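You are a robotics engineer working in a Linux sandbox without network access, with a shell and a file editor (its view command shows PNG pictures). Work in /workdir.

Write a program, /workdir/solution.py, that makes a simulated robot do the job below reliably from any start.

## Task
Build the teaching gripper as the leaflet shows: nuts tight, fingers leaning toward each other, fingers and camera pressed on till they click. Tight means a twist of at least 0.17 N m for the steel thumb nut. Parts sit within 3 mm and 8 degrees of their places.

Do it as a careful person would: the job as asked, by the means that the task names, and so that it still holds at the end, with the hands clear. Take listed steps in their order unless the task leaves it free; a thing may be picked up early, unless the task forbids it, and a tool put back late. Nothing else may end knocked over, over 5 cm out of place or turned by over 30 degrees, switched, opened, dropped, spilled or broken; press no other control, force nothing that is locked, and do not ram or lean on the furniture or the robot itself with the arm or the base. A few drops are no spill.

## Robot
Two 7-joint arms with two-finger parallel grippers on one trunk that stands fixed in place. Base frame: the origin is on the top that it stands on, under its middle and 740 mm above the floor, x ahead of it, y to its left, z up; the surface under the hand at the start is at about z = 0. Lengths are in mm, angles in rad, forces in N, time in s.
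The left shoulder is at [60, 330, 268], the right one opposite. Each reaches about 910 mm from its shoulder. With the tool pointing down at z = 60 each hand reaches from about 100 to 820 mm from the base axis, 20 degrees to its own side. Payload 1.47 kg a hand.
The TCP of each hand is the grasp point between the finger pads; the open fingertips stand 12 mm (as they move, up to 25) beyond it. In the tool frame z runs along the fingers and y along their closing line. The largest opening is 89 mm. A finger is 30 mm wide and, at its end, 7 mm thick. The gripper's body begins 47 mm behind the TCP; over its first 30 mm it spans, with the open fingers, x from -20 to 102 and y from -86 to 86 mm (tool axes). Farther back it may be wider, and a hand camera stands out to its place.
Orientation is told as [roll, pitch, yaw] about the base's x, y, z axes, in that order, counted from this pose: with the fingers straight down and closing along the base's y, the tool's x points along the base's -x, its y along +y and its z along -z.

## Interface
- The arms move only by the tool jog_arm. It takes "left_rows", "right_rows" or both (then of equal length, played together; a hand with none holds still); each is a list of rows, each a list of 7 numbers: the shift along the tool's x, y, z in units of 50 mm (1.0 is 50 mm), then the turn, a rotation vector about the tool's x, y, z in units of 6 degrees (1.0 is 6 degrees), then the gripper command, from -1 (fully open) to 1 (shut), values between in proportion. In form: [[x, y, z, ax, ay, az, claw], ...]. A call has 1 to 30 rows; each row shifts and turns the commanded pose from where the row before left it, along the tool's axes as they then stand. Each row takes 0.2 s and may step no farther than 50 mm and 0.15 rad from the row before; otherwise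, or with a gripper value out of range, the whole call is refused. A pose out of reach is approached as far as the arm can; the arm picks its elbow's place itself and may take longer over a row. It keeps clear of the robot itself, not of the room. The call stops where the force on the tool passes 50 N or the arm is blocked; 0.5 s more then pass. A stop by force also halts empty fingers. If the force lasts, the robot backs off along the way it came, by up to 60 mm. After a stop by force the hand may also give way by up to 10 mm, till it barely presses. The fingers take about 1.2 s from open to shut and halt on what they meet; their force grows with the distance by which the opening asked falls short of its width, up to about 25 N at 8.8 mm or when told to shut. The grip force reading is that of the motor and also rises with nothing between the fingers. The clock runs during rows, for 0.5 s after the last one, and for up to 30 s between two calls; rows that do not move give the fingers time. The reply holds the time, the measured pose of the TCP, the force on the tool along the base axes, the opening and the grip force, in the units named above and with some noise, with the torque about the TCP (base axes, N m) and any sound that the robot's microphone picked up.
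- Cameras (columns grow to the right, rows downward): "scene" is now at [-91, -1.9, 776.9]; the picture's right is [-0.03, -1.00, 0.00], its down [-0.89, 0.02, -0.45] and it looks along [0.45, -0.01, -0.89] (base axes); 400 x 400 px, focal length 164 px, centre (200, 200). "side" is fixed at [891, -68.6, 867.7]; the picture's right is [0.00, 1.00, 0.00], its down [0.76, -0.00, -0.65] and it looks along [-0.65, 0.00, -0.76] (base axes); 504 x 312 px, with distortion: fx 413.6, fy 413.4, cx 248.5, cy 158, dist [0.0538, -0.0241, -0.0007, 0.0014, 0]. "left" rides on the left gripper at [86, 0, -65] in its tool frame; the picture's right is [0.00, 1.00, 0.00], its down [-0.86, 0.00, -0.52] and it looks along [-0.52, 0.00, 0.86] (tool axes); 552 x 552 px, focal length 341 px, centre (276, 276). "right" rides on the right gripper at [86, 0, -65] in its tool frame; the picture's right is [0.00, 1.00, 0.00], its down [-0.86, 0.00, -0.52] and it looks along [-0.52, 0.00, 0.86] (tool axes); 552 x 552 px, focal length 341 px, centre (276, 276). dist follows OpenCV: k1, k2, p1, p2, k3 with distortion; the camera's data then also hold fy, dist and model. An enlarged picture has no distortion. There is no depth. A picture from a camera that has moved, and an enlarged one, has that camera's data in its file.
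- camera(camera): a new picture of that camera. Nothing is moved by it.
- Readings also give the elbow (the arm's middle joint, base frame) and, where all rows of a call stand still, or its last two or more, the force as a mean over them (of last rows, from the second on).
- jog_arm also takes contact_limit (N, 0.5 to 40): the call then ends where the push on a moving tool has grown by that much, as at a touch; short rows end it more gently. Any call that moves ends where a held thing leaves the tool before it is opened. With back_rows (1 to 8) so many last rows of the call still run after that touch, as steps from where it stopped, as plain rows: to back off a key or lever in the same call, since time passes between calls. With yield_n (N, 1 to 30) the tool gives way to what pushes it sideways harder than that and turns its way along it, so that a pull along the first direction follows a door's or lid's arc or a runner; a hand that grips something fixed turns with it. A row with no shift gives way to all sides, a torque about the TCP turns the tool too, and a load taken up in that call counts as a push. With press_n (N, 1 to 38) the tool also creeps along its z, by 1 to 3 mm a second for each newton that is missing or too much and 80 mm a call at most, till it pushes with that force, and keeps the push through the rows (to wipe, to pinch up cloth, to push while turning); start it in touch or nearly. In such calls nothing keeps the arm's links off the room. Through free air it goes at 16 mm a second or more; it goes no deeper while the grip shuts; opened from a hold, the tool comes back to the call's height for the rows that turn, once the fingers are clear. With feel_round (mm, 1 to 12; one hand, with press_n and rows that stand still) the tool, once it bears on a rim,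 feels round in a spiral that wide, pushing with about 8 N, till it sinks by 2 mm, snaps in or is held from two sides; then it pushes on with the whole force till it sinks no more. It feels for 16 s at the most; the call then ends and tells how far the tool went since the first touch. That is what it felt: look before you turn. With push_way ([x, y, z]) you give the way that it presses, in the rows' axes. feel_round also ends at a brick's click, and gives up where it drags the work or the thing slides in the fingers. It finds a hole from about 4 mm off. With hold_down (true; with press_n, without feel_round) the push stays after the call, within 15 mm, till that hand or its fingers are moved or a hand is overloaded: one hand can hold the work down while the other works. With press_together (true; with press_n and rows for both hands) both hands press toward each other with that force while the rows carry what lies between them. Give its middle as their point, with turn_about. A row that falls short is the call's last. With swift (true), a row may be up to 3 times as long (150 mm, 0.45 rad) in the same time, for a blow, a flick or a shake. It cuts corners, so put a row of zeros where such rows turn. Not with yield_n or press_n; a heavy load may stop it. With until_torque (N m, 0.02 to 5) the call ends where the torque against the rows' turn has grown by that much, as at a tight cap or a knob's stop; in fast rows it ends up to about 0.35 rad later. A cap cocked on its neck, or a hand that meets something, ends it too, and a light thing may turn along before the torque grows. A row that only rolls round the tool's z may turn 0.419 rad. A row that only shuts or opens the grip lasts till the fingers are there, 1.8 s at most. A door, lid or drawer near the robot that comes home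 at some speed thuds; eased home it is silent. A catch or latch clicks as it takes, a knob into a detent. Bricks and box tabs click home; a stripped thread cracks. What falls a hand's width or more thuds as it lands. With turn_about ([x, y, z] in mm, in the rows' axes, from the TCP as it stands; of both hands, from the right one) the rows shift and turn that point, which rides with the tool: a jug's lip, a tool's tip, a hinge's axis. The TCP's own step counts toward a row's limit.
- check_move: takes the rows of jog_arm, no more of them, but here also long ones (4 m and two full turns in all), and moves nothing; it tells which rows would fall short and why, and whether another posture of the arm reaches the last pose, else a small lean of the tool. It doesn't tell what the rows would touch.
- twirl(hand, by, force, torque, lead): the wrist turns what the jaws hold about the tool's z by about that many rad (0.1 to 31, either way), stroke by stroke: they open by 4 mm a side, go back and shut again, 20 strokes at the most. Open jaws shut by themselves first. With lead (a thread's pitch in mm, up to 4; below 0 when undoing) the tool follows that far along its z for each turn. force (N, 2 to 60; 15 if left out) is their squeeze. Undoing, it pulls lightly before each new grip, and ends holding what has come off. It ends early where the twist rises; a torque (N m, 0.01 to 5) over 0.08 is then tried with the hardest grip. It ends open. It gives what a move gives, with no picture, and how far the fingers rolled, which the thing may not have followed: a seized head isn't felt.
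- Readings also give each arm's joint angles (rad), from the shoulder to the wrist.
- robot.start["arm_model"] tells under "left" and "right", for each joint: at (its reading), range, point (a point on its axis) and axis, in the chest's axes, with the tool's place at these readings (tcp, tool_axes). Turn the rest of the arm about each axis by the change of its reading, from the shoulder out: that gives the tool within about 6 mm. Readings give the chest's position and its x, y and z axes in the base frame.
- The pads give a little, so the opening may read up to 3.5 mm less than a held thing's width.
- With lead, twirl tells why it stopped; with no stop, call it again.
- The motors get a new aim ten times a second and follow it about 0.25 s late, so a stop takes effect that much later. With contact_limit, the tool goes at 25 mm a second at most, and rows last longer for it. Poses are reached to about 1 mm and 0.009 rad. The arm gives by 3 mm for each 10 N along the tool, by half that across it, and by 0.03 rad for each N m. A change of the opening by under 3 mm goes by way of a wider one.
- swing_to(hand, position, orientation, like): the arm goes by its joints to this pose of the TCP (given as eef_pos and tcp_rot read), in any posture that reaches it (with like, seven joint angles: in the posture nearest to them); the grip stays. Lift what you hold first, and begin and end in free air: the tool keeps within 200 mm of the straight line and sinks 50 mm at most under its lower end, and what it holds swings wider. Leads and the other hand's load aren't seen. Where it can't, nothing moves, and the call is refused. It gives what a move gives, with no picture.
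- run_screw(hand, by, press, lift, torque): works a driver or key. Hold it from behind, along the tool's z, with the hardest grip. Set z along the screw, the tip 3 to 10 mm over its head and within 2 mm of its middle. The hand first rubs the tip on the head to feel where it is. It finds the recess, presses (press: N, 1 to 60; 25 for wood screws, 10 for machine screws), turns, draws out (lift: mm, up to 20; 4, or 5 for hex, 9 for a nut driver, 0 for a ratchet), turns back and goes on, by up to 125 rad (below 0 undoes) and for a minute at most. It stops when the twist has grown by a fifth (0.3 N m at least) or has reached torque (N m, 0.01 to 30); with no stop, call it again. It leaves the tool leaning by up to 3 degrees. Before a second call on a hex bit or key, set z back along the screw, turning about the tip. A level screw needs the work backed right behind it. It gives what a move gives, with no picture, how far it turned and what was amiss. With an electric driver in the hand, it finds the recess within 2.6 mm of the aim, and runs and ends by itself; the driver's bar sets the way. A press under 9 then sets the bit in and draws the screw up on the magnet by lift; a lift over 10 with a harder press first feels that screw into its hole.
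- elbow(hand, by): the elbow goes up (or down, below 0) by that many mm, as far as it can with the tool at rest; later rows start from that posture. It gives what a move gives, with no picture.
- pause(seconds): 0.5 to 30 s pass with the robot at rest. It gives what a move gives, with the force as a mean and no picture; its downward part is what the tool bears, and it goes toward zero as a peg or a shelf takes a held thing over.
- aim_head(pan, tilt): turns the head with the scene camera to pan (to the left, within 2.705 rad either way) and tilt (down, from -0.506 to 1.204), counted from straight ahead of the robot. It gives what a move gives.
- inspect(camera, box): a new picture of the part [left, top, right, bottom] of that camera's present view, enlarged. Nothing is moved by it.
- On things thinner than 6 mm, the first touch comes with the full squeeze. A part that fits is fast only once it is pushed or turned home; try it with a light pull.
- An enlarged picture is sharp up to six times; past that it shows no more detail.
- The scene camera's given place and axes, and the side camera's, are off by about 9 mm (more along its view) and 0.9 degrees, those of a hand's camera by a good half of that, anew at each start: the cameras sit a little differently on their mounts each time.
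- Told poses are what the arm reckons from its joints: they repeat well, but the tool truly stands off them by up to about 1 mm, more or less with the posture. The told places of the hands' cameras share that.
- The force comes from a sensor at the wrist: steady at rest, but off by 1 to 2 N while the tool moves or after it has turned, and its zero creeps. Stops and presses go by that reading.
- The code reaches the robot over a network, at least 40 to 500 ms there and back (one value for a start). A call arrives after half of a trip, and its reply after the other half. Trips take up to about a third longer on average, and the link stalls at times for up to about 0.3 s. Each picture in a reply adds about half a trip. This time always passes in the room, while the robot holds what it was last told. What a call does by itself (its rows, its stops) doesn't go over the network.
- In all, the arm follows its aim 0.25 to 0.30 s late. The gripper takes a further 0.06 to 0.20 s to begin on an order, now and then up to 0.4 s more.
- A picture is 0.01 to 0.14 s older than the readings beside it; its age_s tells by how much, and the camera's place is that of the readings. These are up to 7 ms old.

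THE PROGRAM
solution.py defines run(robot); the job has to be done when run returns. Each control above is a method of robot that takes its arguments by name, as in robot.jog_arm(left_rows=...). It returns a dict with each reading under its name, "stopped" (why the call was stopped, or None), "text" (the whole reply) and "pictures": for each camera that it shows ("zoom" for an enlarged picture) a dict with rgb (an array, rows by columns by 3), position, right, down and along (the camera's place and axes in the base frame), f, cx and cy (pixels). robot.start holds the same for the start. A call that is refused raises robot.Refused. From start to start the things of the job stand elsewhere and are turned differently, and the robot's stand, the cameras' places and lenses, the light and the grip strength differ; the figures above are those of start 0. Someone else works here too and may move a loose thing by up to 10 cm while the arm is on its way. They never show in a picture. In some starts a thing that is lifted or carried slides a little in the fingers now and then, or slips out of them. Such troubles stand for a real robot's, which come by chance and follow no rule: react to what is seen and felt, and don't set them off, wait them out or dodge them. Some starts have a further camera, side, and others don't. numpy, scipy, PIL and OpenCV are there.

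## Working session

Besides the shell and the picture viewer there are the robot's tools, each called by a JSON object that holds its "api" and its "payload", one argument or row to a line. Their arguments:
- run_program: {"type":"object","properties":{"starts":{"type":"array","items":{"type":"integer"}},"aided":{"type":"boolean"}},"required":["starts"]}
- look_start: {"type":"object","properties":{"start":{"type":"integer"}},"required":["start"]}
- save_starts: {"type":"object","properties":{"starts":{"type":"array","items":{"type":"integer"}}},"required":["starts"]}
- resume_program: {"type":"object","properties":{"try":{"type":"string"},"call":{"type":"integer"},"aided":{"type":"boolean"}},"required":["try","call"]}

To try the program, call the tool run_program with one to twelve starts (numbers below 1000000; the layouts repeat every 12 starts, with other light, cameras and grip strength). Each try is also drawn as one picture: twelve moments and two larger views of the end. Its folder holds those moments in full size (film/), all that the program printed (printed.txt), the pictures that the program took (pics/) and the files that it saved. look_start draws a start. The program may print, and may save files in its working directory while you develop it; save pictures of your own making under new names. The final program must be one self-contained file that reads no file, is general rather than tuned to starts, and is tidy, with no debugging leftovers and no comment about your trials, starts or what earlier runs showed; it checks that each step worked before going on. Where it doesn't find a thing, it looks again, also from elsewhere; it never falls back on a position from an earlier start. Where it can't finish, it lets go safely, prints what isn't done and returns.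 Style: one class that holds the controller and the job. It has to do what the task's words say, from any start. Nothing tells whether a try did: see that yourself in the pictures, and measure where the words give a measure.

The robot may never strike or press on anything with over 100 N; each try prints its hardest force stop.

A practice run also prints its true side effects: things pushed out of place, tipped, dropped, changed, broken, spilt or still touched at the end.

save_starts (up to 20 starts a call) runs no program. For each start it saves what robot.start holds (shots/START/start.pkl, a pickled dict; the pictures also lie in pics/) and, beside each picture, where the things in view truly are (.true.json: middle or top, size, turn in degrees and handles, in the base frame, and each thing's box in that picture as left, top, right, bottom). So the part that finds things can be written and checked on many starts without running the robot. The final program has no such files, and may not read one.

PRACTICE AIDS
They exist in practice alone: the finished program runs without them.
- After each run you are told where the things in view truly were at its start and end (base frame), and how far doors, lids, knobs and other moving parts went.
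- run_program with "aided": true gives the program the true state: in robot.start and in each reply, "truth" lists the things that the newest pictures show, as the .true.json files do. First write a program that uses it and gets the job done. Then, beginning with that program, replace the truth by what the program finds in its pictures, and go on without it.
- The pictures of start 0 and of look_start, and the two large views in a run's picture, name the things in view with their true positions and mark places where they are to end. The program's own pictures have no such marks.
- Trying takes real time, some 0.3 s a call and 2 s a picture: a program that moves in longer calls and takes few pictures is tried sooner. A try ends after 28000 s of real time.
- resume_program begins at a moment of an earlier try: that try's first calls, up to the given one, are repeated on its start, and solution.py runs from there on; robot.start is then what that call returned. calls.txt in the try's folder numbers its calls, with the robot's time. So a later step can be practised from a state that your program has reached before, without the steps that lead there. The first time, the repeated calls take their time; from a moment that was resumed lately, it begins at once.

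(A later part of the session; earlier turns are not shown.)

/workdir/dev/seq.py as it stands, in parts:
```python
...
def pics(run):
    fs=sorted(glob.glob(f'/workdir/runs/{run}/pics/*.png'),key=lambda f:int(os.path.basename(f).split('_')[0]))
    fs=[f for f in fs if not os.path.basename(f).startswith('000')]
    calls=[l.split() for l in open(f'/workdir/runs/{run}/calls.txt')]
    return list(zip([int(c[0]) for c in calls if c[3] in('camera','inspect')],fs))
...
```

{"api": "run_program", "payload": {
  "starts": [132,133,134,135,136,137,138,139,140,141,142,143]
}}

```text
start 132: the program ran to its end; ended at 2253 s after 609 calls; force stops 0; side effects: none; picture: runs/034_start132/film.png
truly, at the start (base frame, mm): brass pinion middle [236.0, 118.0, 6.0], turned -108.0 degrees; toothed rack middle [250.0, 276.0, 20.0], turned -101.0 degrees; toothed rack middle [338.0, 283.0, 20.0], turned -75.0 degrees; spacer middle [219.0, -90.0, 7.0], turned -117.0 degrees; spacer middle [120.0, -188.0, 7.0], turned -117.0 degrees; spacer middle [397.0, -124.0, 7.0], turned -89.0 degrees; spacer middle [207.0, -229.0, 7.0], turned -99.0 degrees; slotted cover middle [469.0, -313.0, 19.0], turned -93.0 degrees; rubber tip middle [263.0, 14.0, 12.0], turned -63.0 degrees; rubber tip middle [210.0, 5.0, 12.0], turned -77.0 degrees; steel thumb nut middle [187.0, -294.0, 8.0], turned -122.0 degrees; steel thumb nut middle [194.0, -372.0, 8.0], turned -90.0 degrees; steel thumb nut middle [318.0, -266.0, 8.0], turned -79.0 degrees; steel thumb nut middle [275.0, -332.0, 8.0], turned -117.0 degrees; gripper finger middle [370.0, 154.0, 34.0], turned -64.0 degrees; gripper finger middle [415.0, 276.0, 34.0], turned -88.0 degrees
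truly, at the end (base frame, mm): brass pinion middle [330.0, 0.0, 51.0], turned -89.0 degrees; toothed rack middle [343.0, 13.0, 65.0], turned 90.0 degrees; toothed rack middle [317.0, -14.0, 65.0], turned -90.0 degrees; spacer middle [358.0, 93.0, 51.0], turned 112.0 degrees; spacer middle [304.0, -93.0, 51.0], turned -110.0 degrees; spacer middle [303.0, 93.0, 51.0], turned 29.0 degrees; spacer middle [358.0, -93.0, 51.0], turned -163.0 degrees; slotted cover middle [330.0, 0.0, 60.0], turned -90.0 degrees; rubber tip middle [329.0, 37.0, 133.0], turned -90.0 degrees; rubber tip middle [330.0, -37.0, 133.0], turned 90.0 degrees; steel thumb nut middle [303.0, -93.0, 71.0], turned -126.0 degrees; steel thumb nut middle [303.0, 93.0, 71.0], turned -80.0 degrees; steel thumb nut middle [357.0, 93.0, 71.0], turned -80.0 degrees; steel thumb nut middle [357.0, -93.0, 71.0], turned -88.0 degrees; gripper finger middle [330.0, -46.0, 105.0], turned -90.0 degrees; gripper finger middle [330.0, 45.0, 105.0], turned 90.0 degrees
The gripper is built.

start 133: the program ran to its end; ended at 2072 s after 588 calls; force stops 0; side effects: none; picture: runs/034_start133/film.png
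truly, at the start (base frame, mm): brass pinion middle [279.0, 158.0, 6.0], turned -103.0 degrees; toothed rack middle [206.0, 316.0, 20.0], turned -83.0 degrees; toothed rack middle [275.0, 247.0, 20.0], turned -89.0 degrees; spacer middle [100.0, -42.0, 7.0], turned -95.0 degrees; spacer middle [219.0, -187.0, 7.0], turned -77.0 degrees; spacer middle [174.0, -150.0, 7.0], turned -122.0 degrees; spacer middle [294.0, -217.0, 7.0], turned -109.0 degrees; slotted cover middle [421.0, -212.0, 19.0], turned -83.0 degrees; rubber tip middle [186.0, -77.0, 12.0], turned -74.0 degrees; rubber tip middle [241.0, -61.0, 12.0], turned -66.0 degrees; steel thumb nut middle [333.0, -174.0, 8.0], turned -126.0 degrees; steel thumb nut middle [180.0, -257.0, 8.0], turned -58.0 degrees; steel thumb nut middle [275.0, -284.0, 8.0], turned -76.0 degrees; steel thumb nut middle [195.0, -359.0, 8.0], turned -105.0 degrees; gripper finger middle [459.0, 124.0, 34.0], turned -96.0 degrees; gripper finger middle [389.0, 289.0, 34.0], turned -108.0 degrees
truly, at the end (base frame, mm): brass pinion middle [330.0, 0.0, 51.0], turned -64.0 degrees; toothed rack middle [343.0, 13.0, 65.0], turned 90.0 degrees; toothed rack middle [318.0, -15.0, 65.0], turned -90.0 degrees; spacer middle [304.0, -93.0, 51.0], turned -83.0 degrees; spacer middle [357.0, -93.0, 51.0], turned -154.0 degrees; spacer middle [303.0, 93.0, 51.0], turned -44.0 degrees; spacer middle [357.0, 93.0, 51.0], turned 135.0 degrees; slotted cover middle [330.0, 0.0, 60.0], turned -90.0 degrees; rubber tip middle [331.0, -38.0, 133.0], turned -90.0 degrees; rubber tip middle [330.0, 36.0, 133.0], turned 90.0 degrees; steel thumb nut middle [303.0, 93.0, 71.0], turned -140.0 degrees; steel thumb nut middle [357.0, 93.0,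 71.0], turned -119.0 degrees; steel thumb nut middle [303.0, -93.0, 71.0], turned -113.0 degrees; steel thumb nut middle [357.0, -93.0, 71.0], turned -158.0 degrees; gripper finger middle [330.0, -47.0, 105.0], turned -90.0 degrees; gripper finger middle [330.0, 45.0, 105.0], turned 90.0 degrees
The gripper is built.

start 134: the program ran to its end; ended at 1939 s after 622 calls; force stops 0; side effects: none; picture: runs/034_start134/film.png
truly, at the start (base frame, mm): brass pinion middle [277.0, 185.0, 6.0], turned -110.0 degrees; toothed rack middle [256.0, 327.0, 20.0], turned -74.0 degrees; toothed rack middle [365.0, 291.0, 20.0], turned -83.0 degrees; spacer middle [118.0, -107.0, 7.0], turned -72.0 degrees; spacer middle [271.0, -131.0, 7.0], turned -114.0 degrees; spacer middle [235.0, -181.0, 7.0], turned -74.0 degrees; spacer middle [215.0, -146.0, 7.0], turned -103.0 degrees; slotted cover middle [508.0, -280.0, 19.0], turned -111.0 degrees; rubber tip middle [230.0, 96.0, 12.0], turned -71.0 degrees; rubber tip middle [203.0, 13.0, 12.0], turned -67.0 degrees; steel thumb nut middle [213.0, -317.0, 8.0], turned -121.0 degrees; steel thumb nut middle [252.0, -395.0, 8.0], turned -68.0 degrees; steel thumb nut middle [361.0, -277.0, 8.0], turned -100.0 degrees; steel thumb nut middle [334.0, -339.0, 8.0], turned -77.0 degrees; gripper finger middle [313.0, 117.0, 34.0], turned -86.0 degrees; gripper finger middle [426.0, 275.0, 34.0], turned -116.0 degrees
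truly, at the end (base frame, mm): brass pinion middle [330.0, 0.0, 51.0], turned -116.0 degrees; toothed rack middle [343.0, 13.0, 65.0], turned 90.0 degrees; toothed rack middle [318.0, -14.0, 65.0], turned -90.0 degrees; spacer middle [303.0, -93.0, 51.0], turned 129.0 degrees; spacer middle [303.0, 93.0, 51.0], turned -28.0 degrees; spacer middle [357.0, -93.0, 51.0], turned -58.0 degrees; spacer middle [357.0, 93.0, 51.0], turned -119.0 degrees; slotted cover middle [330.0, -1.0, 60.0], turned -90.0 degrees; rubber tip middle [331.0, -37.0, 133.0], turned -90.0 degrees; rubber tip middle [330.0, 37.0, 133.0], turned 90.0 degrees; steel thumb nut middle [303.0, -93.0, 71.0], turned -111.0 degrees; steel thumb nut middle [357.0, 93.0, 71.0], turned -22.0 degrees; steel thumb nut middle [357.0, -93.0, 71.0], turned -89.0 degrees; steel thumb nut middle [303.0, 93.0, 71.0], turned -54.0 degrees; gripper finger middle [330.0, 45.0, 105.0], turned 90.0 degrees; gripper finger middle [330.0, -46.0, 105.0], turned -90.0 degrees
The gripper is built.

start 135: the program ran to its end; ended at 2232 s after 630 calls; force stops 0; side effects: none; picture: runs/034_start135/film.png
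truly, at the start (base frame, mm): brass pinion middle [354.0, 125.0, 6.0], turned -106.0 degrees; toothed rack middle [222.0, 185.0, 20.0], turned -64.0 degrees; toothed rack middle [365.0, 263.0, 20.0], turned -86.0 degrees; spacer middle [316.0, -244.0, 7.0], turned -57.0 degrees; spacer middle [176.0, -126.0, 7.0], turned -105.0 degrees; spacer middle [157.0, -48.0, 7.0], turned -117.0 degrees; spacer middle [308.0, -168.0, 7.0], turned -63.0 degrees; slotted cover middle [453.0, -287.0, 19.0], turned -76.0 degrees; rubber tip middle [265.0, 54.0, 12.0], turned -77.0 degrees; rubber tip middle [247.0, 95.0, 12.0], turned -125.0 degrees; steel thumb nut middle [181.0, -293.0, 8.0], turned -63.0 degrees; steel thumb nut middle [237.0, -267.0, 8.0], turned -62.0 degrees; steel thumb nut middle [277.0, -326.0, 8.0], turned -88.0 degrees; steel thumb nut middle [258.0, -384.0, 8.0], turned -79.0 degrees; gripper finger middle [497.0, 181.0, 34.0], turned -90.0 degrees; gripper finger middle [498.0, 283.0, 34.0], turned -103.0 degrees
truly, at the end (base frame, mm): brass pinion middle [330.0, 0.0, 51.0], turned -115.0 degrees; toothed rack middle [317.0, -14.0, 65.0], turned -90.0 degrees; toothed rack middle [343.0, 14.0, 65.0], turned 90.0 degrees; spacer middle [303.0, -93.0, 51.0], turned 22.0 degrees; spacer middle [357.0, -93.0, 51.0], turned -76.0 degrees; spacer middle [357.0, 93.0, 51.0], turned -130.0 degrees; spacer middle [303.0, 93.0, 51.0], turned 36.0 degrees; slotted cover middle [330.0, 0.0, 60.0], turned 90.0 degrees; rubber tip middle [331.0, 37.0, 133.0], turned -90.0 degrees; rubber tip middle [330.0, -37.0, 133.0], turned 89.0 degrees; steel thumb nut middle [303.0, -93.0, 71.0], turned -70.0 degrees; steel thumb nut middle [357.0, 93.0, 71.0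], turned -57.0 degrees; steel thumb nut middle [303.0, 93.0, 71.0], turned -63.0 degrees; steel thumb nut middle [357.0, -93.0, 71.0], turned -74.0 degrees; gripper finger middle [331.0, 46.0, 105.0], turned 90.0 degrees; gripper finger middle [330.0, -46.0, 105.0], turned -90.0 degrees
The gripper is built.

start 136: the program ran to its end; ended at 2268 s after 682 calls; force stops 0; side effects: none; picture: runs/034_start136/film.png
truly, at the start (base frame, mm): brass pinion middle [223.0, 102.0, 6.0], turned -57.0 degrees; toothed rack middle [221.0, 266.0, 20.0], turned -87.0 degrees; toothed rack middle [295.0, 281.0, 20.0], turned -78.0 degrees; spacer middle [161.0, -172.0, 7.0], turned -108.0 degrees; spacer middle [85.0, -94.0, 7.0], turned -92.0 degrees; spacer middle [390.0, -38.0, 7.0], turned -91.0 degrees; spacer middle [269.0, -262.0, 7.0], turned -82.0 degrees; slotted cover middle [437.0, -306.0, 19.0], turned -98.0 degrees; rubber tip middle [167.0, -3.0, 12.0], turned -56.0 degrees; rubber tip middle [259.0, -66.0, 12.0], turned -110.0 degrees; steel thumb nut middle [199.0, -287.0, 8.0], turned -74.0 degrees; steel thumb nut middle [140.0, -239.0, 8.0], turned -92.0 degrees; steel thumb nut middle [349.0, -256.0, 8.0], turned -76.0 degrees; steel thumb nut middle [349.0, -316.0, 8.0], turned -85.0 degrees; gripper finger middle [435.0, 66.0, 34.0], turned -77.0 degrees; gripper finger middle [434.0, 201.0, 34.0], turned -119.0 degrees
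truly, at the end (base frame, mm): brass pinion middle [330.0, 0.0, 51.0], turned -37.0 degrees; toothed rack middle [343.0, 14.0, 65.0], turned 90.0 degrees; toothed rack middle [317.0, -14.0, 65.0], turned -90.0 degrees; spacer middle [303.0, -92.0, 51.0], turned -82.0 degrees; spacer middle [357.0, 93.0, 51.0], turned -35.0 degrees; spacer middle [303.0, 93.0, 51.0], turned 33.0 degrees; spacer middle [357.0, -93.0, 51.0], turned -129.0 degrees; slotted cover middle [330.0, 0.0, 60.0], turned -90.0 degrees; rubber tip middle [331.0, -37.0, 133.0], turned 91.0 degrees; rubber tip middle [331.0, 37.0, 133.0], turned 90.0 degrees; steel thumb nut middle [303.0, -93.0, 71.0], turned 86.0 degrees; steel thumb nut middle [303.0, 93.0, 71.0], turned -157.0 degrees; steel thumb nut middle [357.0, -93.0, 71.0], turned -94.0 degrees; steel thumb nut middle [357.0, 93.0, 71.0], turned -75.0 degrees; gripper finger middle [330.0, -46.0, 105.0], turned -90.0 degrees; gripper finger middle [330.0, 46.0, 105.0], turned 90.0 degrees
The gripper is built.

start 137: the program ran to its end; ended at 2134 s after 606 calls; force stops 0; side effects: none; picture: runs/034_start137/film.png
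truly, at the start (base frame, mm): brass pinion middle [238.0, 195.0, 6.0], turned -123.0 degrees; toothed rack middle [143.0, 227.0, 20.0], turned -113.0 degrees; toothed rack middle [256.0, 290.0, 20.0], turned -123.0 degrees; spacer middle [237.0, -149.0, 7.0], turned -117.0 degrees; spacer middle [322.0, -229.0, 7.0], turned -81.0 degrees; spacer middle [276.0, -165.0, 7.0], turned -73.0 degrees; spacer middle [258.0, -231.0, 7.0], turned -61.0 degrees; slotted cover middle [407.0, -277.0, 19.0], turned -98.0 degrees; rubber tip middle [164.0, 24.0, 12.0], turned -66.0 degrees; rubber tip middle [215.0, 6.0, 12.0], turned -113.0 degrees; steel thumb nut middle [157.0, -240.0, 8.0], turned -84.0 degrees; steel thumb nut middle [265.0, -278.0, 8.0], turned -72.0 degrees; steel thumb nut middle [294.0, -381.0, 8.0], turned -64.0 degrees; gripper finger middle [351.0, 258.0, 34.0], turned -62.0 degrees; gripper finger middle [494.0, 220.0, 34.0], turned -114.0 degrees; wrist camera middle [351.0, 159.0, 15.0], turned -12.0 degrees
truly, at the end (base frame, mm): brass pinion middle [330.0, 0.0, 51.0], turned 142.0 degrees; toothed rack middle [317.0, -15.0, 65.0], turned -90.0 degrees; toothed rack middle [343.0, 14.0, 65.0], turned 89.0 degrees; spacer middle [357.0, 93.0, 51.0], turned -133.0 degrees; spacer middle [357.0, -93.0, 51.0], turned -143.0 degrees; spacer middle [303.0, 93.0, 51.0], turned 8.0 degrees; spacer middle [303.0, -93.0, 51.0], turned -179.0 degrees; slotted cover middle [331.0, -1.0, 60.0], turned -90.0 degrees; rubber tip middle [331.0, 37.0, 133.0], turned -90.0 degrees; rubber tip middle [330.0, -37.0, 133.0], turned 90.0 degrees; steel thumb nut middle [303.0, 93.0, 71.0], turned -151.0 degrees; steel thumb nut middle [303.0, -93.0, 71.0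], turned -15.0 degrees; steel thumb nut middle [357.0, 93.0, 71.0], turned -12.0 degrees; gripper finger middle [330.0, -47.0, 105.0], turned -90.0 degrees; gripper finger middle [330.0, 46.0, 105.0], turned 90.0 degrees; wrist camera middle [402.0, 0.0, 60.0], turned -90.0 degrees
The gripper is built.

start 138: the program ran to its end; ended at 2131 s after 612 calls; force stops 0; side effects: none; picture: runs/034_start138/film.png
truly, at the start (base frame, mm): brass pinion middle [166.0, 142.0, 6.0], turned -101.0 degrees; toothed rack middle [168.0, 297.0, 20.0], turned -75.0 degrees; toothed rack middle [289.0, 293.0, 20.0], turned -77.0 degrees; spacer middle [125.0, -85.0, 7.0], turned -61.0 degrees; spacer middle [224.0, -178.0, 7.0], turned -115.0 degrees; spacer middle [286.0, -114.0, 7.0], turned -77.0 degrees; spacer middle [264.0, -187.0, 7.0], turned -86.0 degrees; slotted cover middle [406.0, -328.0, 19.0], turned -83.0 degrees; rubber tip middle [228.0, -58.0, 12.0], turned -82.0 degrees; rubber tip middle [217.0, 82.0, 12.0], turned -106.0 degrees; steel thumb nut middle [124.0, -159.0, 8.0], turned -96.0 degrees; steel thumb nut middle [140.0, -211.0, 8.0], turned -118.0 degrees; steel thumb nut middle [326.0, -166.0, 8.0], turned -118.0 degrees; steel thumb nut middle [284.0, -316.0, 8.0], turned -71.0 degrees; gripper finger middle [444.0, 175.0, 34.0], turned -115.0 degrees; gripper finger middle [501.0, 266.0, 34.0], turned -59.0 degrees
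truly, at the end (base frame, mm): brass pinion middle [330.0, 0.0, 51.0], turned -64.0 degrees; toothed rack middle [343.0, 14.0, 65.0], turned 90.0 degrees; toothed rack middle [317.0, -14.0, 65.0], turned -90.0 degrees; spacer middle [357.0, 92.0, 51.0], turned -58.0 degrees; spacer middle [303.0, -93.0, 51.0], turned 134.0 degrees; spacer middle [303.0, 92.0, 51.0], turned 6.0 degrees; spacer middle [357.0, -93.0, 51.0], turned -69.0 degrees; slotted cover middle [330.0, 0.0, 60.0], turned 90.0 degrees; rubber tip middle [331.0, 36.0, 133.0], turned 90.0 degrees; rubber tip middle [331.0, -38.0, 133.0], turned 90.0 degrees; steel thumb nut middle [357.0, 93.0, 71.0], turned -147.0 degrees; steel thumb nut middle [303.0, -93.0, 71.0], turned -135.0 degrees; steel thumb nut middle [303.0, 93.0, 71.0], turned -135.0 degrees; steel thumb nut middle [357.0, -93.0, 71.0], turned -57.0 degrees; gripper finger middle [330.0, -46.0, 105.0], turned -90.0 degrees; gripper finger middle [330.0, 46.0, 105.0], turned 90.0 degrees
The gripper is built.

start 139: the program ran to its end; ended at 2142 s after 625 calls; force stops 0; side effects: none; picture: runs/034_start139/film.png
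truly, at the start (base frame, mm): brass pinion middle [241.0, 160.0, 6.0], turned -89.0 degrees; toothed rack middle [157.0, 198.0, 20.0], turned -82.0 degrees; toothed rack middle [340.0, 264.0, 20.0], turned -102.0 degrees; spacer middle [130.0, -119.0, 7.0], turned -86.0 degrees; spacer middle [334.0, -241.0, 7.0], turned -101.0 degrees; spacer middle [283.0, -148.0, 7.0], turned -84.0 degrees; spacer middle [195.0, -148.0, 7.0], turned -98.0 degrees; slotted cover middle [413.0, -252.0, 19.0], turned -93.0 degrees; rubber tip middle [225.0, -56.0, 12.0], turned -93.0 degrees; rubber tip middle [261.0, 11.0, 12.0], turned -94.0 degrees; steel thumb nut middle [141.0, -192.0, 8.0], turned -82.0 degrees; steel thumb nut middle [149.0, -348.0, 8.0], turned -75.0 degrees; steel thumb nut middle [270.0, -282.0, 8.0], turned -105.0 degrees; steel thumb nut middle [193.0, -280.0, 8.0], turned -54.0 degrees; gripper finger middle [465.0, 61.0, 34.0], turned -111.0 degrees; gripper finger middle [450.0, 198.0, 34.0], turned -79.0 degrees
truly, at the end (base frame, mm): brass pinion middle [330.0, 0.0, 51.0], turned -64.0 degrees; toothed rack middle [317.0, -14.0, 65.0], turned -90.0 degrees; toothed rack middle [343.0, 14.0, 65.0], turned 91.0 degrees; spacer middle [357.0, -92.0, 51.0], turned -56.0 degrees; spacer middle [302.0, -93.0, 51.0], turned -11.0 degrees; spacer middle [358.0, 93.0, 51.0], turned 159.0 degrees; spacer middle [304.0, 93.0, 51.0], turned -52.0 degrees; slotted cover middle [330.0, 0.0, 60.0], turned -90.0 degrees; rubber tip middle [330.0, -36.0, 133.0], turned 90.0 degrees; rubber tip middle [330.0, 37.0, 133.0], turned 91.0 degrees; steel thumb nut middle [357.0, -93.0, 71.0], turned 16.0 degrees; steel thumb nut middle [303.0, 93.0, 71.0],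 turned -73.0 degrees; steel thumb nut middle [357.0, 93.0, 71.0], turned -94.0 degrees; steel thumb nut middle [303.0, -93.0, 71.0], turned -56.0 degrees; gripper finger middle [330.0, -46.0, 105.0], turned -90.0 degrees; gripper finger middle [330.0, 46.0, 105.0], turned 90.0 degrees
The gripper is built.

start 140: the program ran to its end; ended at 1959 s after 585 calls; force stops 0; side effects: none; picture: runs/034_start140/film.png
truly, at the start (base frame, mm): brass pinion middle [295.0, 75.0, 6.0], turned -114.0 degrees; toothed rack middle [100.0, 175.0, 20.0], turned -115.0 degrees; toothed rack middle [278.0, 206.0, 20.0], turned -107.0 degrees; spacer middle [164.0, -202.0, 7.0], turned -69.0 degrees; spacer middle [280.0, -234.0, 7.0], turned -98.0 degrees; spacer middle [109.0, -126.0, 7.0], turned -117.0 degrees; spacer middle [159.0, -266.0, 7.0], turned -62.0 degrees; slotted cover middle [439.0, -342.0, 19.0], turned -108.0 degrees; rubber tip middle [214.0, -95.0, 12.0], turned -68.0 degrees; rubber tip middle [202.0, 73.0, 12.0], turned -78.0 degrees; steel thumb nut middle [328.0, -259.0, 8.0], turned -60.0 degrees; steel thumb nut middle [327.0, -435.0, 8.0], turned -115.0 degrees; steel thumb nut middle [222.0, -339.0, 8.0], turned -74.0 degrees; steel thumb nut middle [265.0, -285.0, 8.0], turned -111.0 degrees; gripper finger middle [383.0, 150.0, 34.0], turned -109.0 degrees; gripper finger middle [342.0, 267.0, 34.0], turned -92.0 degrees
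truly, at the end (base frame, mm): brass pinion middle [280.0, -50.0, 51.0], turned 142.0 degrees; toothed rack middle [293.0, -36.0, 65.0], turned 90.0 degrees; toothed rack middle [267.0, -64.0, 65.0], turned -90.0 degrees; spacer middle [254.0, 43.0, 51.0], turned -142.0 degrees; spacer middle [307.0, 43.0, 51.0], turned -37.0 degrees; spacer middle [253.0, -143.0, 51.0], turned -117.0 degrees; spacer middle [307.0, -143.0, 51.0], turned -103.0 degrees; slotted cover middle [280.0, -50.0, 60.0], turned -90.0 degrees; rubber tip middle [280.0, -13.0, 133.0], turned -90.0 degrees; rubber tip middle [279.0, -87.0, 133.0], turned -90.0 degrees; steel thumb nut middle [307.0, 43.0, 71.0], turned -23.0 degrees; steel thumb nut middle [307.0, -143.0, 71.0], turned -35.0 degrees; steel thumb nut middle [253.0, -143.0, 71.0], turned -29.0 degrees; steel thumb nut middle [253.0, 43.0, 71.0], turned -98.0 degrees; gripper finger middle [280.0, -96.0, 105.0], turned -90.0 degrees; gripper finger middle [280.0, -4.0, 105.0], turned 90.0 degrees
The gripper is built.

start 141: the program ran to its end; ended at 2117 s after 697 calls; force stops 0; side effects: none; picture: runs/034_start141/film.png
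truly, at the start (base frame, mm): brass pinion middle [160.0, 59.0, 6.0], turned -84.0 degrees; toothed rack middle [151.0, 246.0, 20.0], turned -82.0 degrees; toothed rack middle [340.0, 260.0, 20.0], turned -115.0 degrees; spacer middle [117.0, -92.0, 7.0], turned -126.0 degrees; spacer middle [185.0, -147.0, 7.0], turned -92.0 degrees; spacer middle [163.0, -43.0, 7.0], turned -101.0 degrees; spacer middle [386.0, -174.0, 7.0], turned -129.0 degrees; slotted cover middle [525.0, -286.0, 19.0], turned -85.0 degrees; rubber tip middle [262.0, 34.0, 12.0], turned -121.0 degrees; rubber tip middle [227.0, 105.0, 12.0], turned -132.0 degrees; steel thumb nut middle [204.0, -296.0, 8.0], turned -95.0 degrees; steel thumb nut middle [191.0, -343.0, 8.0], turned -107.0 degrees; steel thumb nut middle [398.0, -273.0, 8.0], turned -73.0 degrees; steel thumb nut middle [402.0, -355.0, 8.0], turned -126.0 degrees; gripper finger middle [387.0, 174.0, 34.0], turned -47.0 degrees; gripper finger middle [425.0, 265.0, 34.0], turned -106.0 degrees
truly, at the end (base frame, mm): brass pinion middle [330.0, 0.0, 51.0], turned -37.0 degrees; toothed rack middle [343.0, 14.0, 65.0], turned 89.0 degrees; toothed rack middle [317.0, -14.0, 65.0], turned -90.0 degrees; spacer middle [303.0, -93.0, 51.0], turned -116.0 degrees; spacer middle [358.0, 93.0, 51.0], turned -52.0 degrees; spacer middle [357.0, -93.0, 51.0], turned -85.0 degrees; spacer middle [303.0, 93.0, 51.0], turned -41.0 degrees; slotted cover middle [330.0, 0.0, 60.0], turned -90.0 degrees; rubber tip middle [330.0, 38.0, 133.0], turned 90.0 degrees; rubber tip middle [331.0, -37.0, 133.0], turned 90.0 degrees; steel thumb nut middle [303.0, 93.0, 71.0], turned -72.0 degrees; steel thumb nut middle [357.0, 93.0, 71.0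], turned -132.0 degrees; steel thumb nut middle [303.0, -93.0, 71.0], turned -25.0 degrees; steel thumb nut middle [357.0, -93.0, 71.0], turned -86.0 degrees; gripper finger middle [330.0, -46.0, 105.0], turned -90.0 degrees; gripper finger middle [330.0, 47.0, 105.0], turned 90.0 degrees
The gripper is built.

start 142: the program ran to its end; ended at 2141 s after 590 calls; force stops 0; side effects: none; picture: runs/034_start142/film.png
truly, at the start (base frame, mm): brass pinion middle [161.0, 143.0, 6.0], turned -114.0 degrees; toothed rack middle [237.0, 332.0, 20.0], turned -51.0 degrees; toothed rack middle [350.0, 280.0, 20.0], turned -128.0 degrees; spacer middle [219.0, -189.0, 7.0], turned -78.0 degrees; spacer middle [352.0, -116.0, 7.0], turned -86.0 degrees; spacer middle [392.0, -80.0, 7.0], turned -80.0 degrees; spacer middle [255.0, -227.0, 7.0], turned -82.0 degrees; slotted cover middle [439.0, -302.0, 19.0], turned -97.0 degrees; rubber tip middle [219.0, -79.0, 12.0], turned -57.0 degrees; rubber tip middle [282.0, -130.0, 12.0], turned -70.0 degrees; steel thumb nut middle [322.0, -209.0, 8.0], turned -105.0 degrees; steel thumb nut middle [160.0, -353.0, 8.0], turned -125.0 degrees; steel thumb nut middle [233.0, -304.0, 8.0], turned -73.0 degrees; steel thumb nut middle [316.0, -273.0, 8.0], turned -86.0 degrees; gripper finger middle [429.0, 203.0, 34.0], turned -78.0 degrees; gripper finger middle [342.0, 148.0, 34.0], turned -90.0 degrees
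truly, at the end (base frame, mm): brass pinion middle [330.0, 0.0, 51.0], turned -90.0 degrees; toothed rack middle [317.0, -15.0, 65.0], turned -90.0 degrees; toothed rack middle [343.0, 14.0, 65.0], turned 89.0 degrees; spacer middle [303.0, -93.0, 51.0], turned 166.0 degrees; spacer middle [303.0, 92.0, 51.0], turned 79.0 degrees; spacer middle [358.0, 93.0, 51.0], turned 22.0 degrees; spacer middle [357.0, -93.0, 51.0], turned -141.0 degrees; slotted cover middle [330.0, 0.0, 60.0], turned -90.0 degrees; rubber tip middle [331.0, -37.0, 133.0], turned 90.0 degrees; rubber tip middle [331.0, 37.0, 133.0], turned -89.0 degrees; steel thumb nut middle [303.0, -93.0, 71.0], turned -92.0 degrees; steel thumb nut middle [303.0, 93.0, 71.0], turned -131.0 degrees; steel thumb nut middle [357.0, -93.0, 71.0], turned -137.0 degrees; steel thumb nut middle [357.0, 93.0, 71.0], turned -41.0 degrees; gripper finger middle [330.0, 46.0, 105.0], turned 90.0 degrees; gripper finger middle [330.0, -47.0, 105.0], turned -90.0 degrees
The gripper is built.

start 143: the program ran to its end; ended at 1894 s after 595 calls; force stops 0; side effects: none; picture: runs/034_start143/film.png
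truly, at the start (base frame, mm): brass pinion middle [224.0, 180.0, 6.0], turned -74.0 degrees; toothed rack middle [162.0, 278.0, 20.0], turned -79.0 degrees; toothed rack middle [359.0, 324.0, 20.0], turned -70.0 degrees; spacer middle [177.0, -144.0, 7.0], turned -107.0 degrees; spacer middle [274.0, -127.0, 7.0], turned -107.0 degrees; spacer middle [196.0, -47.0, 7.0], turned -118.0 degrees; spacer middle [381.0, -231.0, 7.0], turned -85.0 degrees; slotted cover middle [539.0, -239.0, 19.0], turned -60.0 degrees; rubber tip middle [310.0, 120.0, 12.0], turned -72.0 degrees; rubber tip middle [235.0, 31.0, 12.0], turned -96.0 degrees; steel thumb nut middle [377.0, -158.0, 8.0], turned -79.0 degrees; steel thumb nut middle [180.0, -333.0, 8.0], turned -101.0 degrees; steel thumb nut middle [323.0, -259.0, 8.0], turned -84.0 degrees; steel thumb nut middle [318.0, -386.0, 8.0], turned -98.0 degrees; gripper finger middle [429.0, 141.0, 34.0], turned -66.0 degrees; gripper finger middle [426.0, 198.0, 34.0], turned -81.0 degrees
truly, at the end (base frame, mm): brass pinion middle [330.0, 0.0, 51.0], turned -167.0 degrees; toothed rack middle [343.0, 13.0, 65.0], turned 90.0 degrees; toothed rack middle [317.0, -14.0, 65.0], turned -90.0 degrees; spacer middle [303.0, -93.0, 51.0], turned 108.0 degrees; spacer middle [304.0, 93.0, 51.0], turned -17.0 degrees; spacer middle [358.0, 93.0, 51.0], turned -129.0 degrees; spacer middle [357.0, -93.0, 51.0], turned -155.0 degrees; slotted cover middle [330.0, 0.0, 60.0], turned 90.0 degrees; rubber tip middle [330.0, 36.0, 133.0], turned 90.0 degrees; rubber tip middle [331.0, -37.0, 133.0], turned 90.0 degrees; steel thumb nut middle [303.0, 93.0, 71.0], turned -121.0 degrees; steel thumb nut middle [357.0, -93.0, 71.0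], turned -94.0 degrees; steel thumb nut middle [357.0, 93.0, 71.0], turned -74.0 degrees; steel thumb nut middle [303.0, -93.0, 71.0], turned -41.0 degrees; gripper finger middle [330.0, -46.0, 105.0], turned -90.0 degrees; gripper finger middle [330.0, 45.0, 105.0], turned 90.0 degrees
The gripper is built.
```

```bash
cd /workdir/dev; cat ends.py; python ends.py '034*'; ls ../runs/034_start132 ../runs/034_start132/film; sed -n 1,8p ../runs/034_start132/calls.txt | cut -c1-250; grep -c -i "snap" ../runs/034_start*/calls.txt; cmp final_d.py ../solution.py
```

```text
import sys,glob
from PIL import Image,ImageDraw
fs=sorted(glob.glob('/workdir/runs/'+sys.argv[1]+'/film.png'),key=lambda f:int(f.split('start')[1].split('/')[0]))
W,H=430,170
out=Image.new('RGB',(W*3,H*((len(fs)+2)//3)))
for i,f in enumerate(fs):
    im=Image.open(f).convert('RGB').crop((110,700,110+W,700+H)); ImageDraw.Draw(im).text((14,2),f.split('/')[3],fill=(0,255,255))
    out.paste(im,(i%3*W,i//3*H))
out.save('/workdir/pics/a.png')
../runs/034_start132:
calls.txt
film
film.png
pics
printed.txt
solution.py

../runs/034_start132/film:
00_0s.png
01_61s.png
02_115s.png
03_196s.png
04_298s.png
05_463s.png
06_653s.png
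07_999s.png
08_1187s.png
09_1559s.png
10_1884s.png
11_2253s.png
1 0.4 s check_move
2 7.4 s jog_arm
3 9.5 s jog_arm
4 11.2 s elbow
5 11.7 s check_move
6 18.8 s jog_arm
7 20.8 s jog_arm
8 22.7 s elbow
../runs/034_start132/calls.txt:0
../runs/034_start133/calls.txt:0
../runs/034_start134/calls.txt:0
../runs/034_start135/calls.txt:0
../runs/034_start136/calls.txt:0
../runs/034_start137/calls.txt:0
../runs/034_start138/calls.txt:0
../runs/034_start139/calls.txt:0
../runs/034_start140/calls.txt:0
../runs/034_start141/calls.txt:0
../runs/034_start142/calls.txt:0
../runs/034_start143/calls.txt:0
```

View /workdir/pics/a.png

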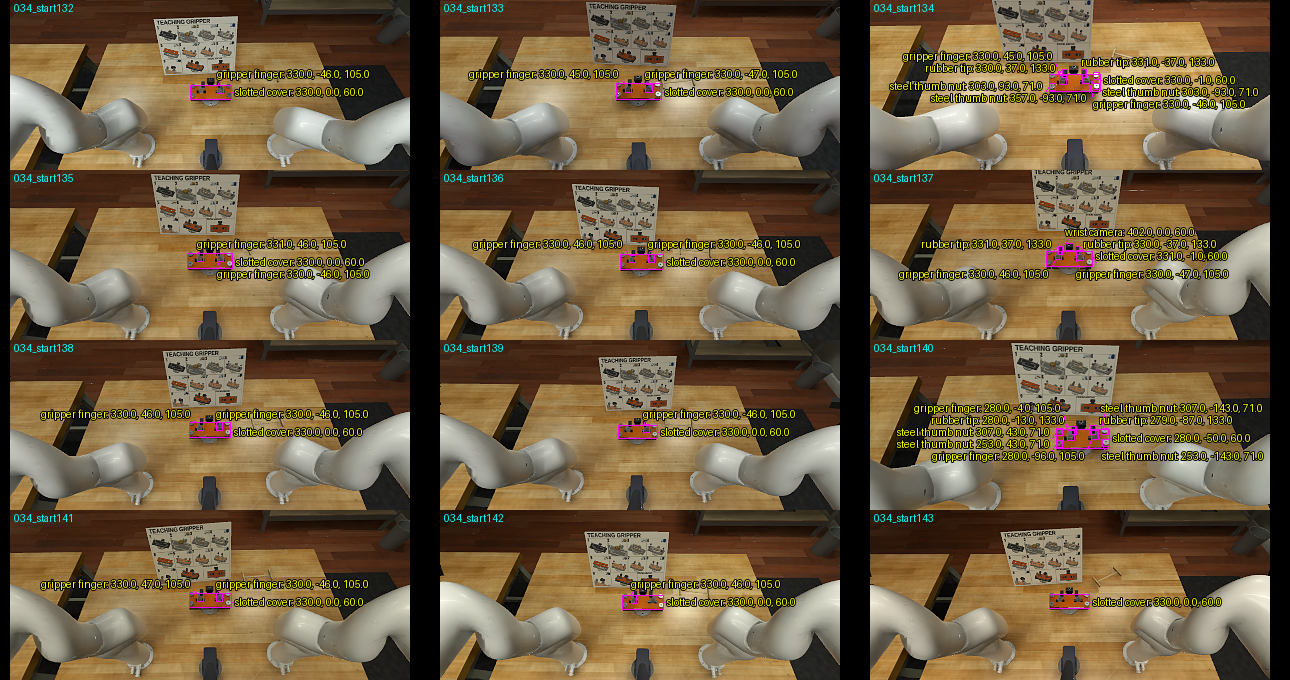

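```bash
cd /workdir/dev; cat seq.py; ls ../runs/034_start137/pics | grep png | tail -12; for s in 132 133 134 135 136 137 138 139 140 141 142 143; do echo -n "$s: "; awk '{print $1,$4}' ../runs/034_start$s/calls.txt | awk '$2=="camera"{printf "%s ",$1} $2=="twirl"{printf "T "} END{print ""}'; done
```

```text
import glob,os,sys
from PIL import Image,ImageDraw
def pics(run):
    fs=sorted(glob.glob(f'/workdir/runs/{run}/pics/*.png'),key=lambda f:int(os.path.basename(f).split('_')[0]))
    fs=[f for f in fs if not os.path.basename(f).startswith('000')]
    calls=[l.split() for l in open(f'/workdir/runs/{run}/calls.txt')]
    return list(zip([int(c[0]) for c in calls if c[3] in('camera','inspect')],fs))
if __name__=='__main__':
    run,a,b=sys.argv[1],int(sys.argv[2]),int(sys.argv[3]); N=int(sys.argv[4]) if len(sys.argv)>4 else 9
    sel=[(c,f) for c,f in pics(run) if a<=c<=b]
    W=1440//N
    sheet=Image.new('RGB',(W*N,W*((len(sel)+N-1)//N)))
    for i,(c,f) in enumerate(sel):
        im=Image.open(f).convert('RGB').resize((W,W),Image.LANCZOS); ImageDraw.Draw(im).text((2,2),f'{c} '+os.path.basename(f)[:-4],fill='cyan'); sheet.paste(im,(W*(i%N),W*(i//N)))
    sheet.save('/workdir/pics/a.png'); print(len(sel))
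607_left.png
611_zoom.png
621_zoom.png
622_zoom.png
629_zoom.png
632_left.png
636_zoom.png
645_zoom.png
646_zoom.png
655_zoom.png
658_zoom.png
661_zoom.png
132: 10 17 20 24 27 30 33 37 51 54 59 62 65 68 72 77 100 127 164 189 212 237 263 289 T T T 326 338 341 T T T 378 T T T 415 T T T 469 495 521 548 575 
133: 10 16 19 24 27 30 33 37 52 56 60 63 66 69 73 77 100 126 164 190 215 240 266 293 T T T 332 T T T 368 T T T 403 T T T 447 471 501 532 557 
134: 10 16 19 23 26 29 32 36 50 53 58 61 64 67 71 76 99 113 116 144 187 216 246 277 300 327 T T T 367 T T T 404 T T T 445 T T T 485 512 536 564 591 
135: 10 17 20 24 27 30 33 37 52 55 59 62 65 68 72 77 89 93 133 157 185 217 246 275 301 329 T T T 364 T T T 402 T T T T T 447 T T T 488 514 545 575 599 
136: 10 17 20 24 27 30 33 37 51 54 59 62 65 68 72 77 100 124 160 183 207 230 254 283 297 302 317 349 374 379 T T T T 415 T T T 468 T T T 505 T T T 546 573 599 627 651 
137: 10 16 20 25 28 31 34 38 53 56 60 63 66 69 73 81 112 136 172 198 233 263 289 315 T T T 355 T T T 389 T T T T 429 T T T 471 495 521 549 573 
138: 10 16 19 23 27 34 37 41 56 59 64 67 70 73 77 82 108 133 162 195 227 253 284 313 T T T 355 T T T 392 T T T 429 T T T 472 500 528 556 581 
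139: 10 16 19 24 27 30 33 37 52 55 59 62 65 68 72 77 103 136 175 202 230 258 285 314 T T T T T 362 T T T 401 T T T 439 T T T T 482 507 537 563 590 
140: 10 16 19 23 26 31 36 41 56 59 64 67 70 73 77 81 104 129 166 196 220 243 267 295 T T T 332 T T T 369 T T T 409 T T T 448 472 497 524 551 
141: 10 16 19 24 27 30 33 37 52 55 59 62 65 68 72 77 100 127 157 187 211 235 262 288 T T T 328 340 343 373 376 T T T 425 T T T 475 T T T 514 540 570 597 627 666 
142: 9 16 19 23 26 29 32 36 51 54 58 61 64 67 71 76 99 123 157 183 213 240 266 292 T T T 328 T T T 363 T T T 401 T T T 441 469 498 528 559 
143: 10 16 19 24 27 30 33 37 52 55 59 62 65 68 72 80 109 137 173 198 228 258 261 265 289 318 T T T 353 T T T 390 T T T 425 T T T 466 490 516 540 564 
```

```bash
cd /workdir/dev; python - <<'E'
from seq import pics
from PIL import Image, ImageDraw
lastcam={132:575,133:557,134:591,135:599,136:651,137:573,138:581,139:590,140:551,141:666,142:559,143:564}
W=240
sheet=Image.new('RGB',(W*6,W*2+330))
for i,(s,c0) in enumerate(lastcam.items()):
    sel=[(c,f) for c,f in pics(f'034_start{s}') if c>c0]
    c,f=sel[3]
    im=Image.open(f).convert('RGB').resize((W,W),Image.LANCZOS); ImageDraw.Draw(im).text((2,2),f'{s} #{c} ({len(sel)})',fill='cyan'); sheet.paste(im,(W*(i%6),W*(i//6)))
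im=Image.open('/workdir/runs/034_start137/film.png').convert('RGB'); print(im.size)
import glob
f=sorted(glob.glob('/workdir/runs/034_start137/film/*.png'))[-1]
im=Image.open(f).convert('RGB'); print(im.size); im.thumbnail((720,330)); sheet.paste(im,(0,2*W))
sel=[(c,f) for c,f in pics('034_start137') if c>=573]
for k,(c,f) in enumerate([sel[0],sel[2]]):
    sheet.paste(Image.open(f).convert('RGB').resize((330,330)),(760+330*k,2*W))
sheet.save('/workdir/pics/a.png')
rows=[(132,326,356),(134,99,128),(135,77,120),(136,283,312),(136,349,392),(136,415,450),(141,328,352),(141,353,392),(141,597,660),(143,258,282)]
W=130;N=11
sheet=Image.new('RGB',(W*N,W*len(rows)))
for r,(s,a,b) in enumerate(rows):
    sel=[(c,f) for c,f in pics(f'034_start{s}') if a<=c<=b][:N]
    for i,(c,f) in enumerate(sel):
        im=Image.open(f).convert('RGB').resize((W,W),Image.LANCZOS); ImageDraw.Draw(im).text((2,2),f'{s} #{c}',fill='cyan'); sheet.paste(im,(W*i,W*r))
sheet.save('/workdir/pics/b.png')
E
```

```text
(1280, 1000)
(640, 400)
```

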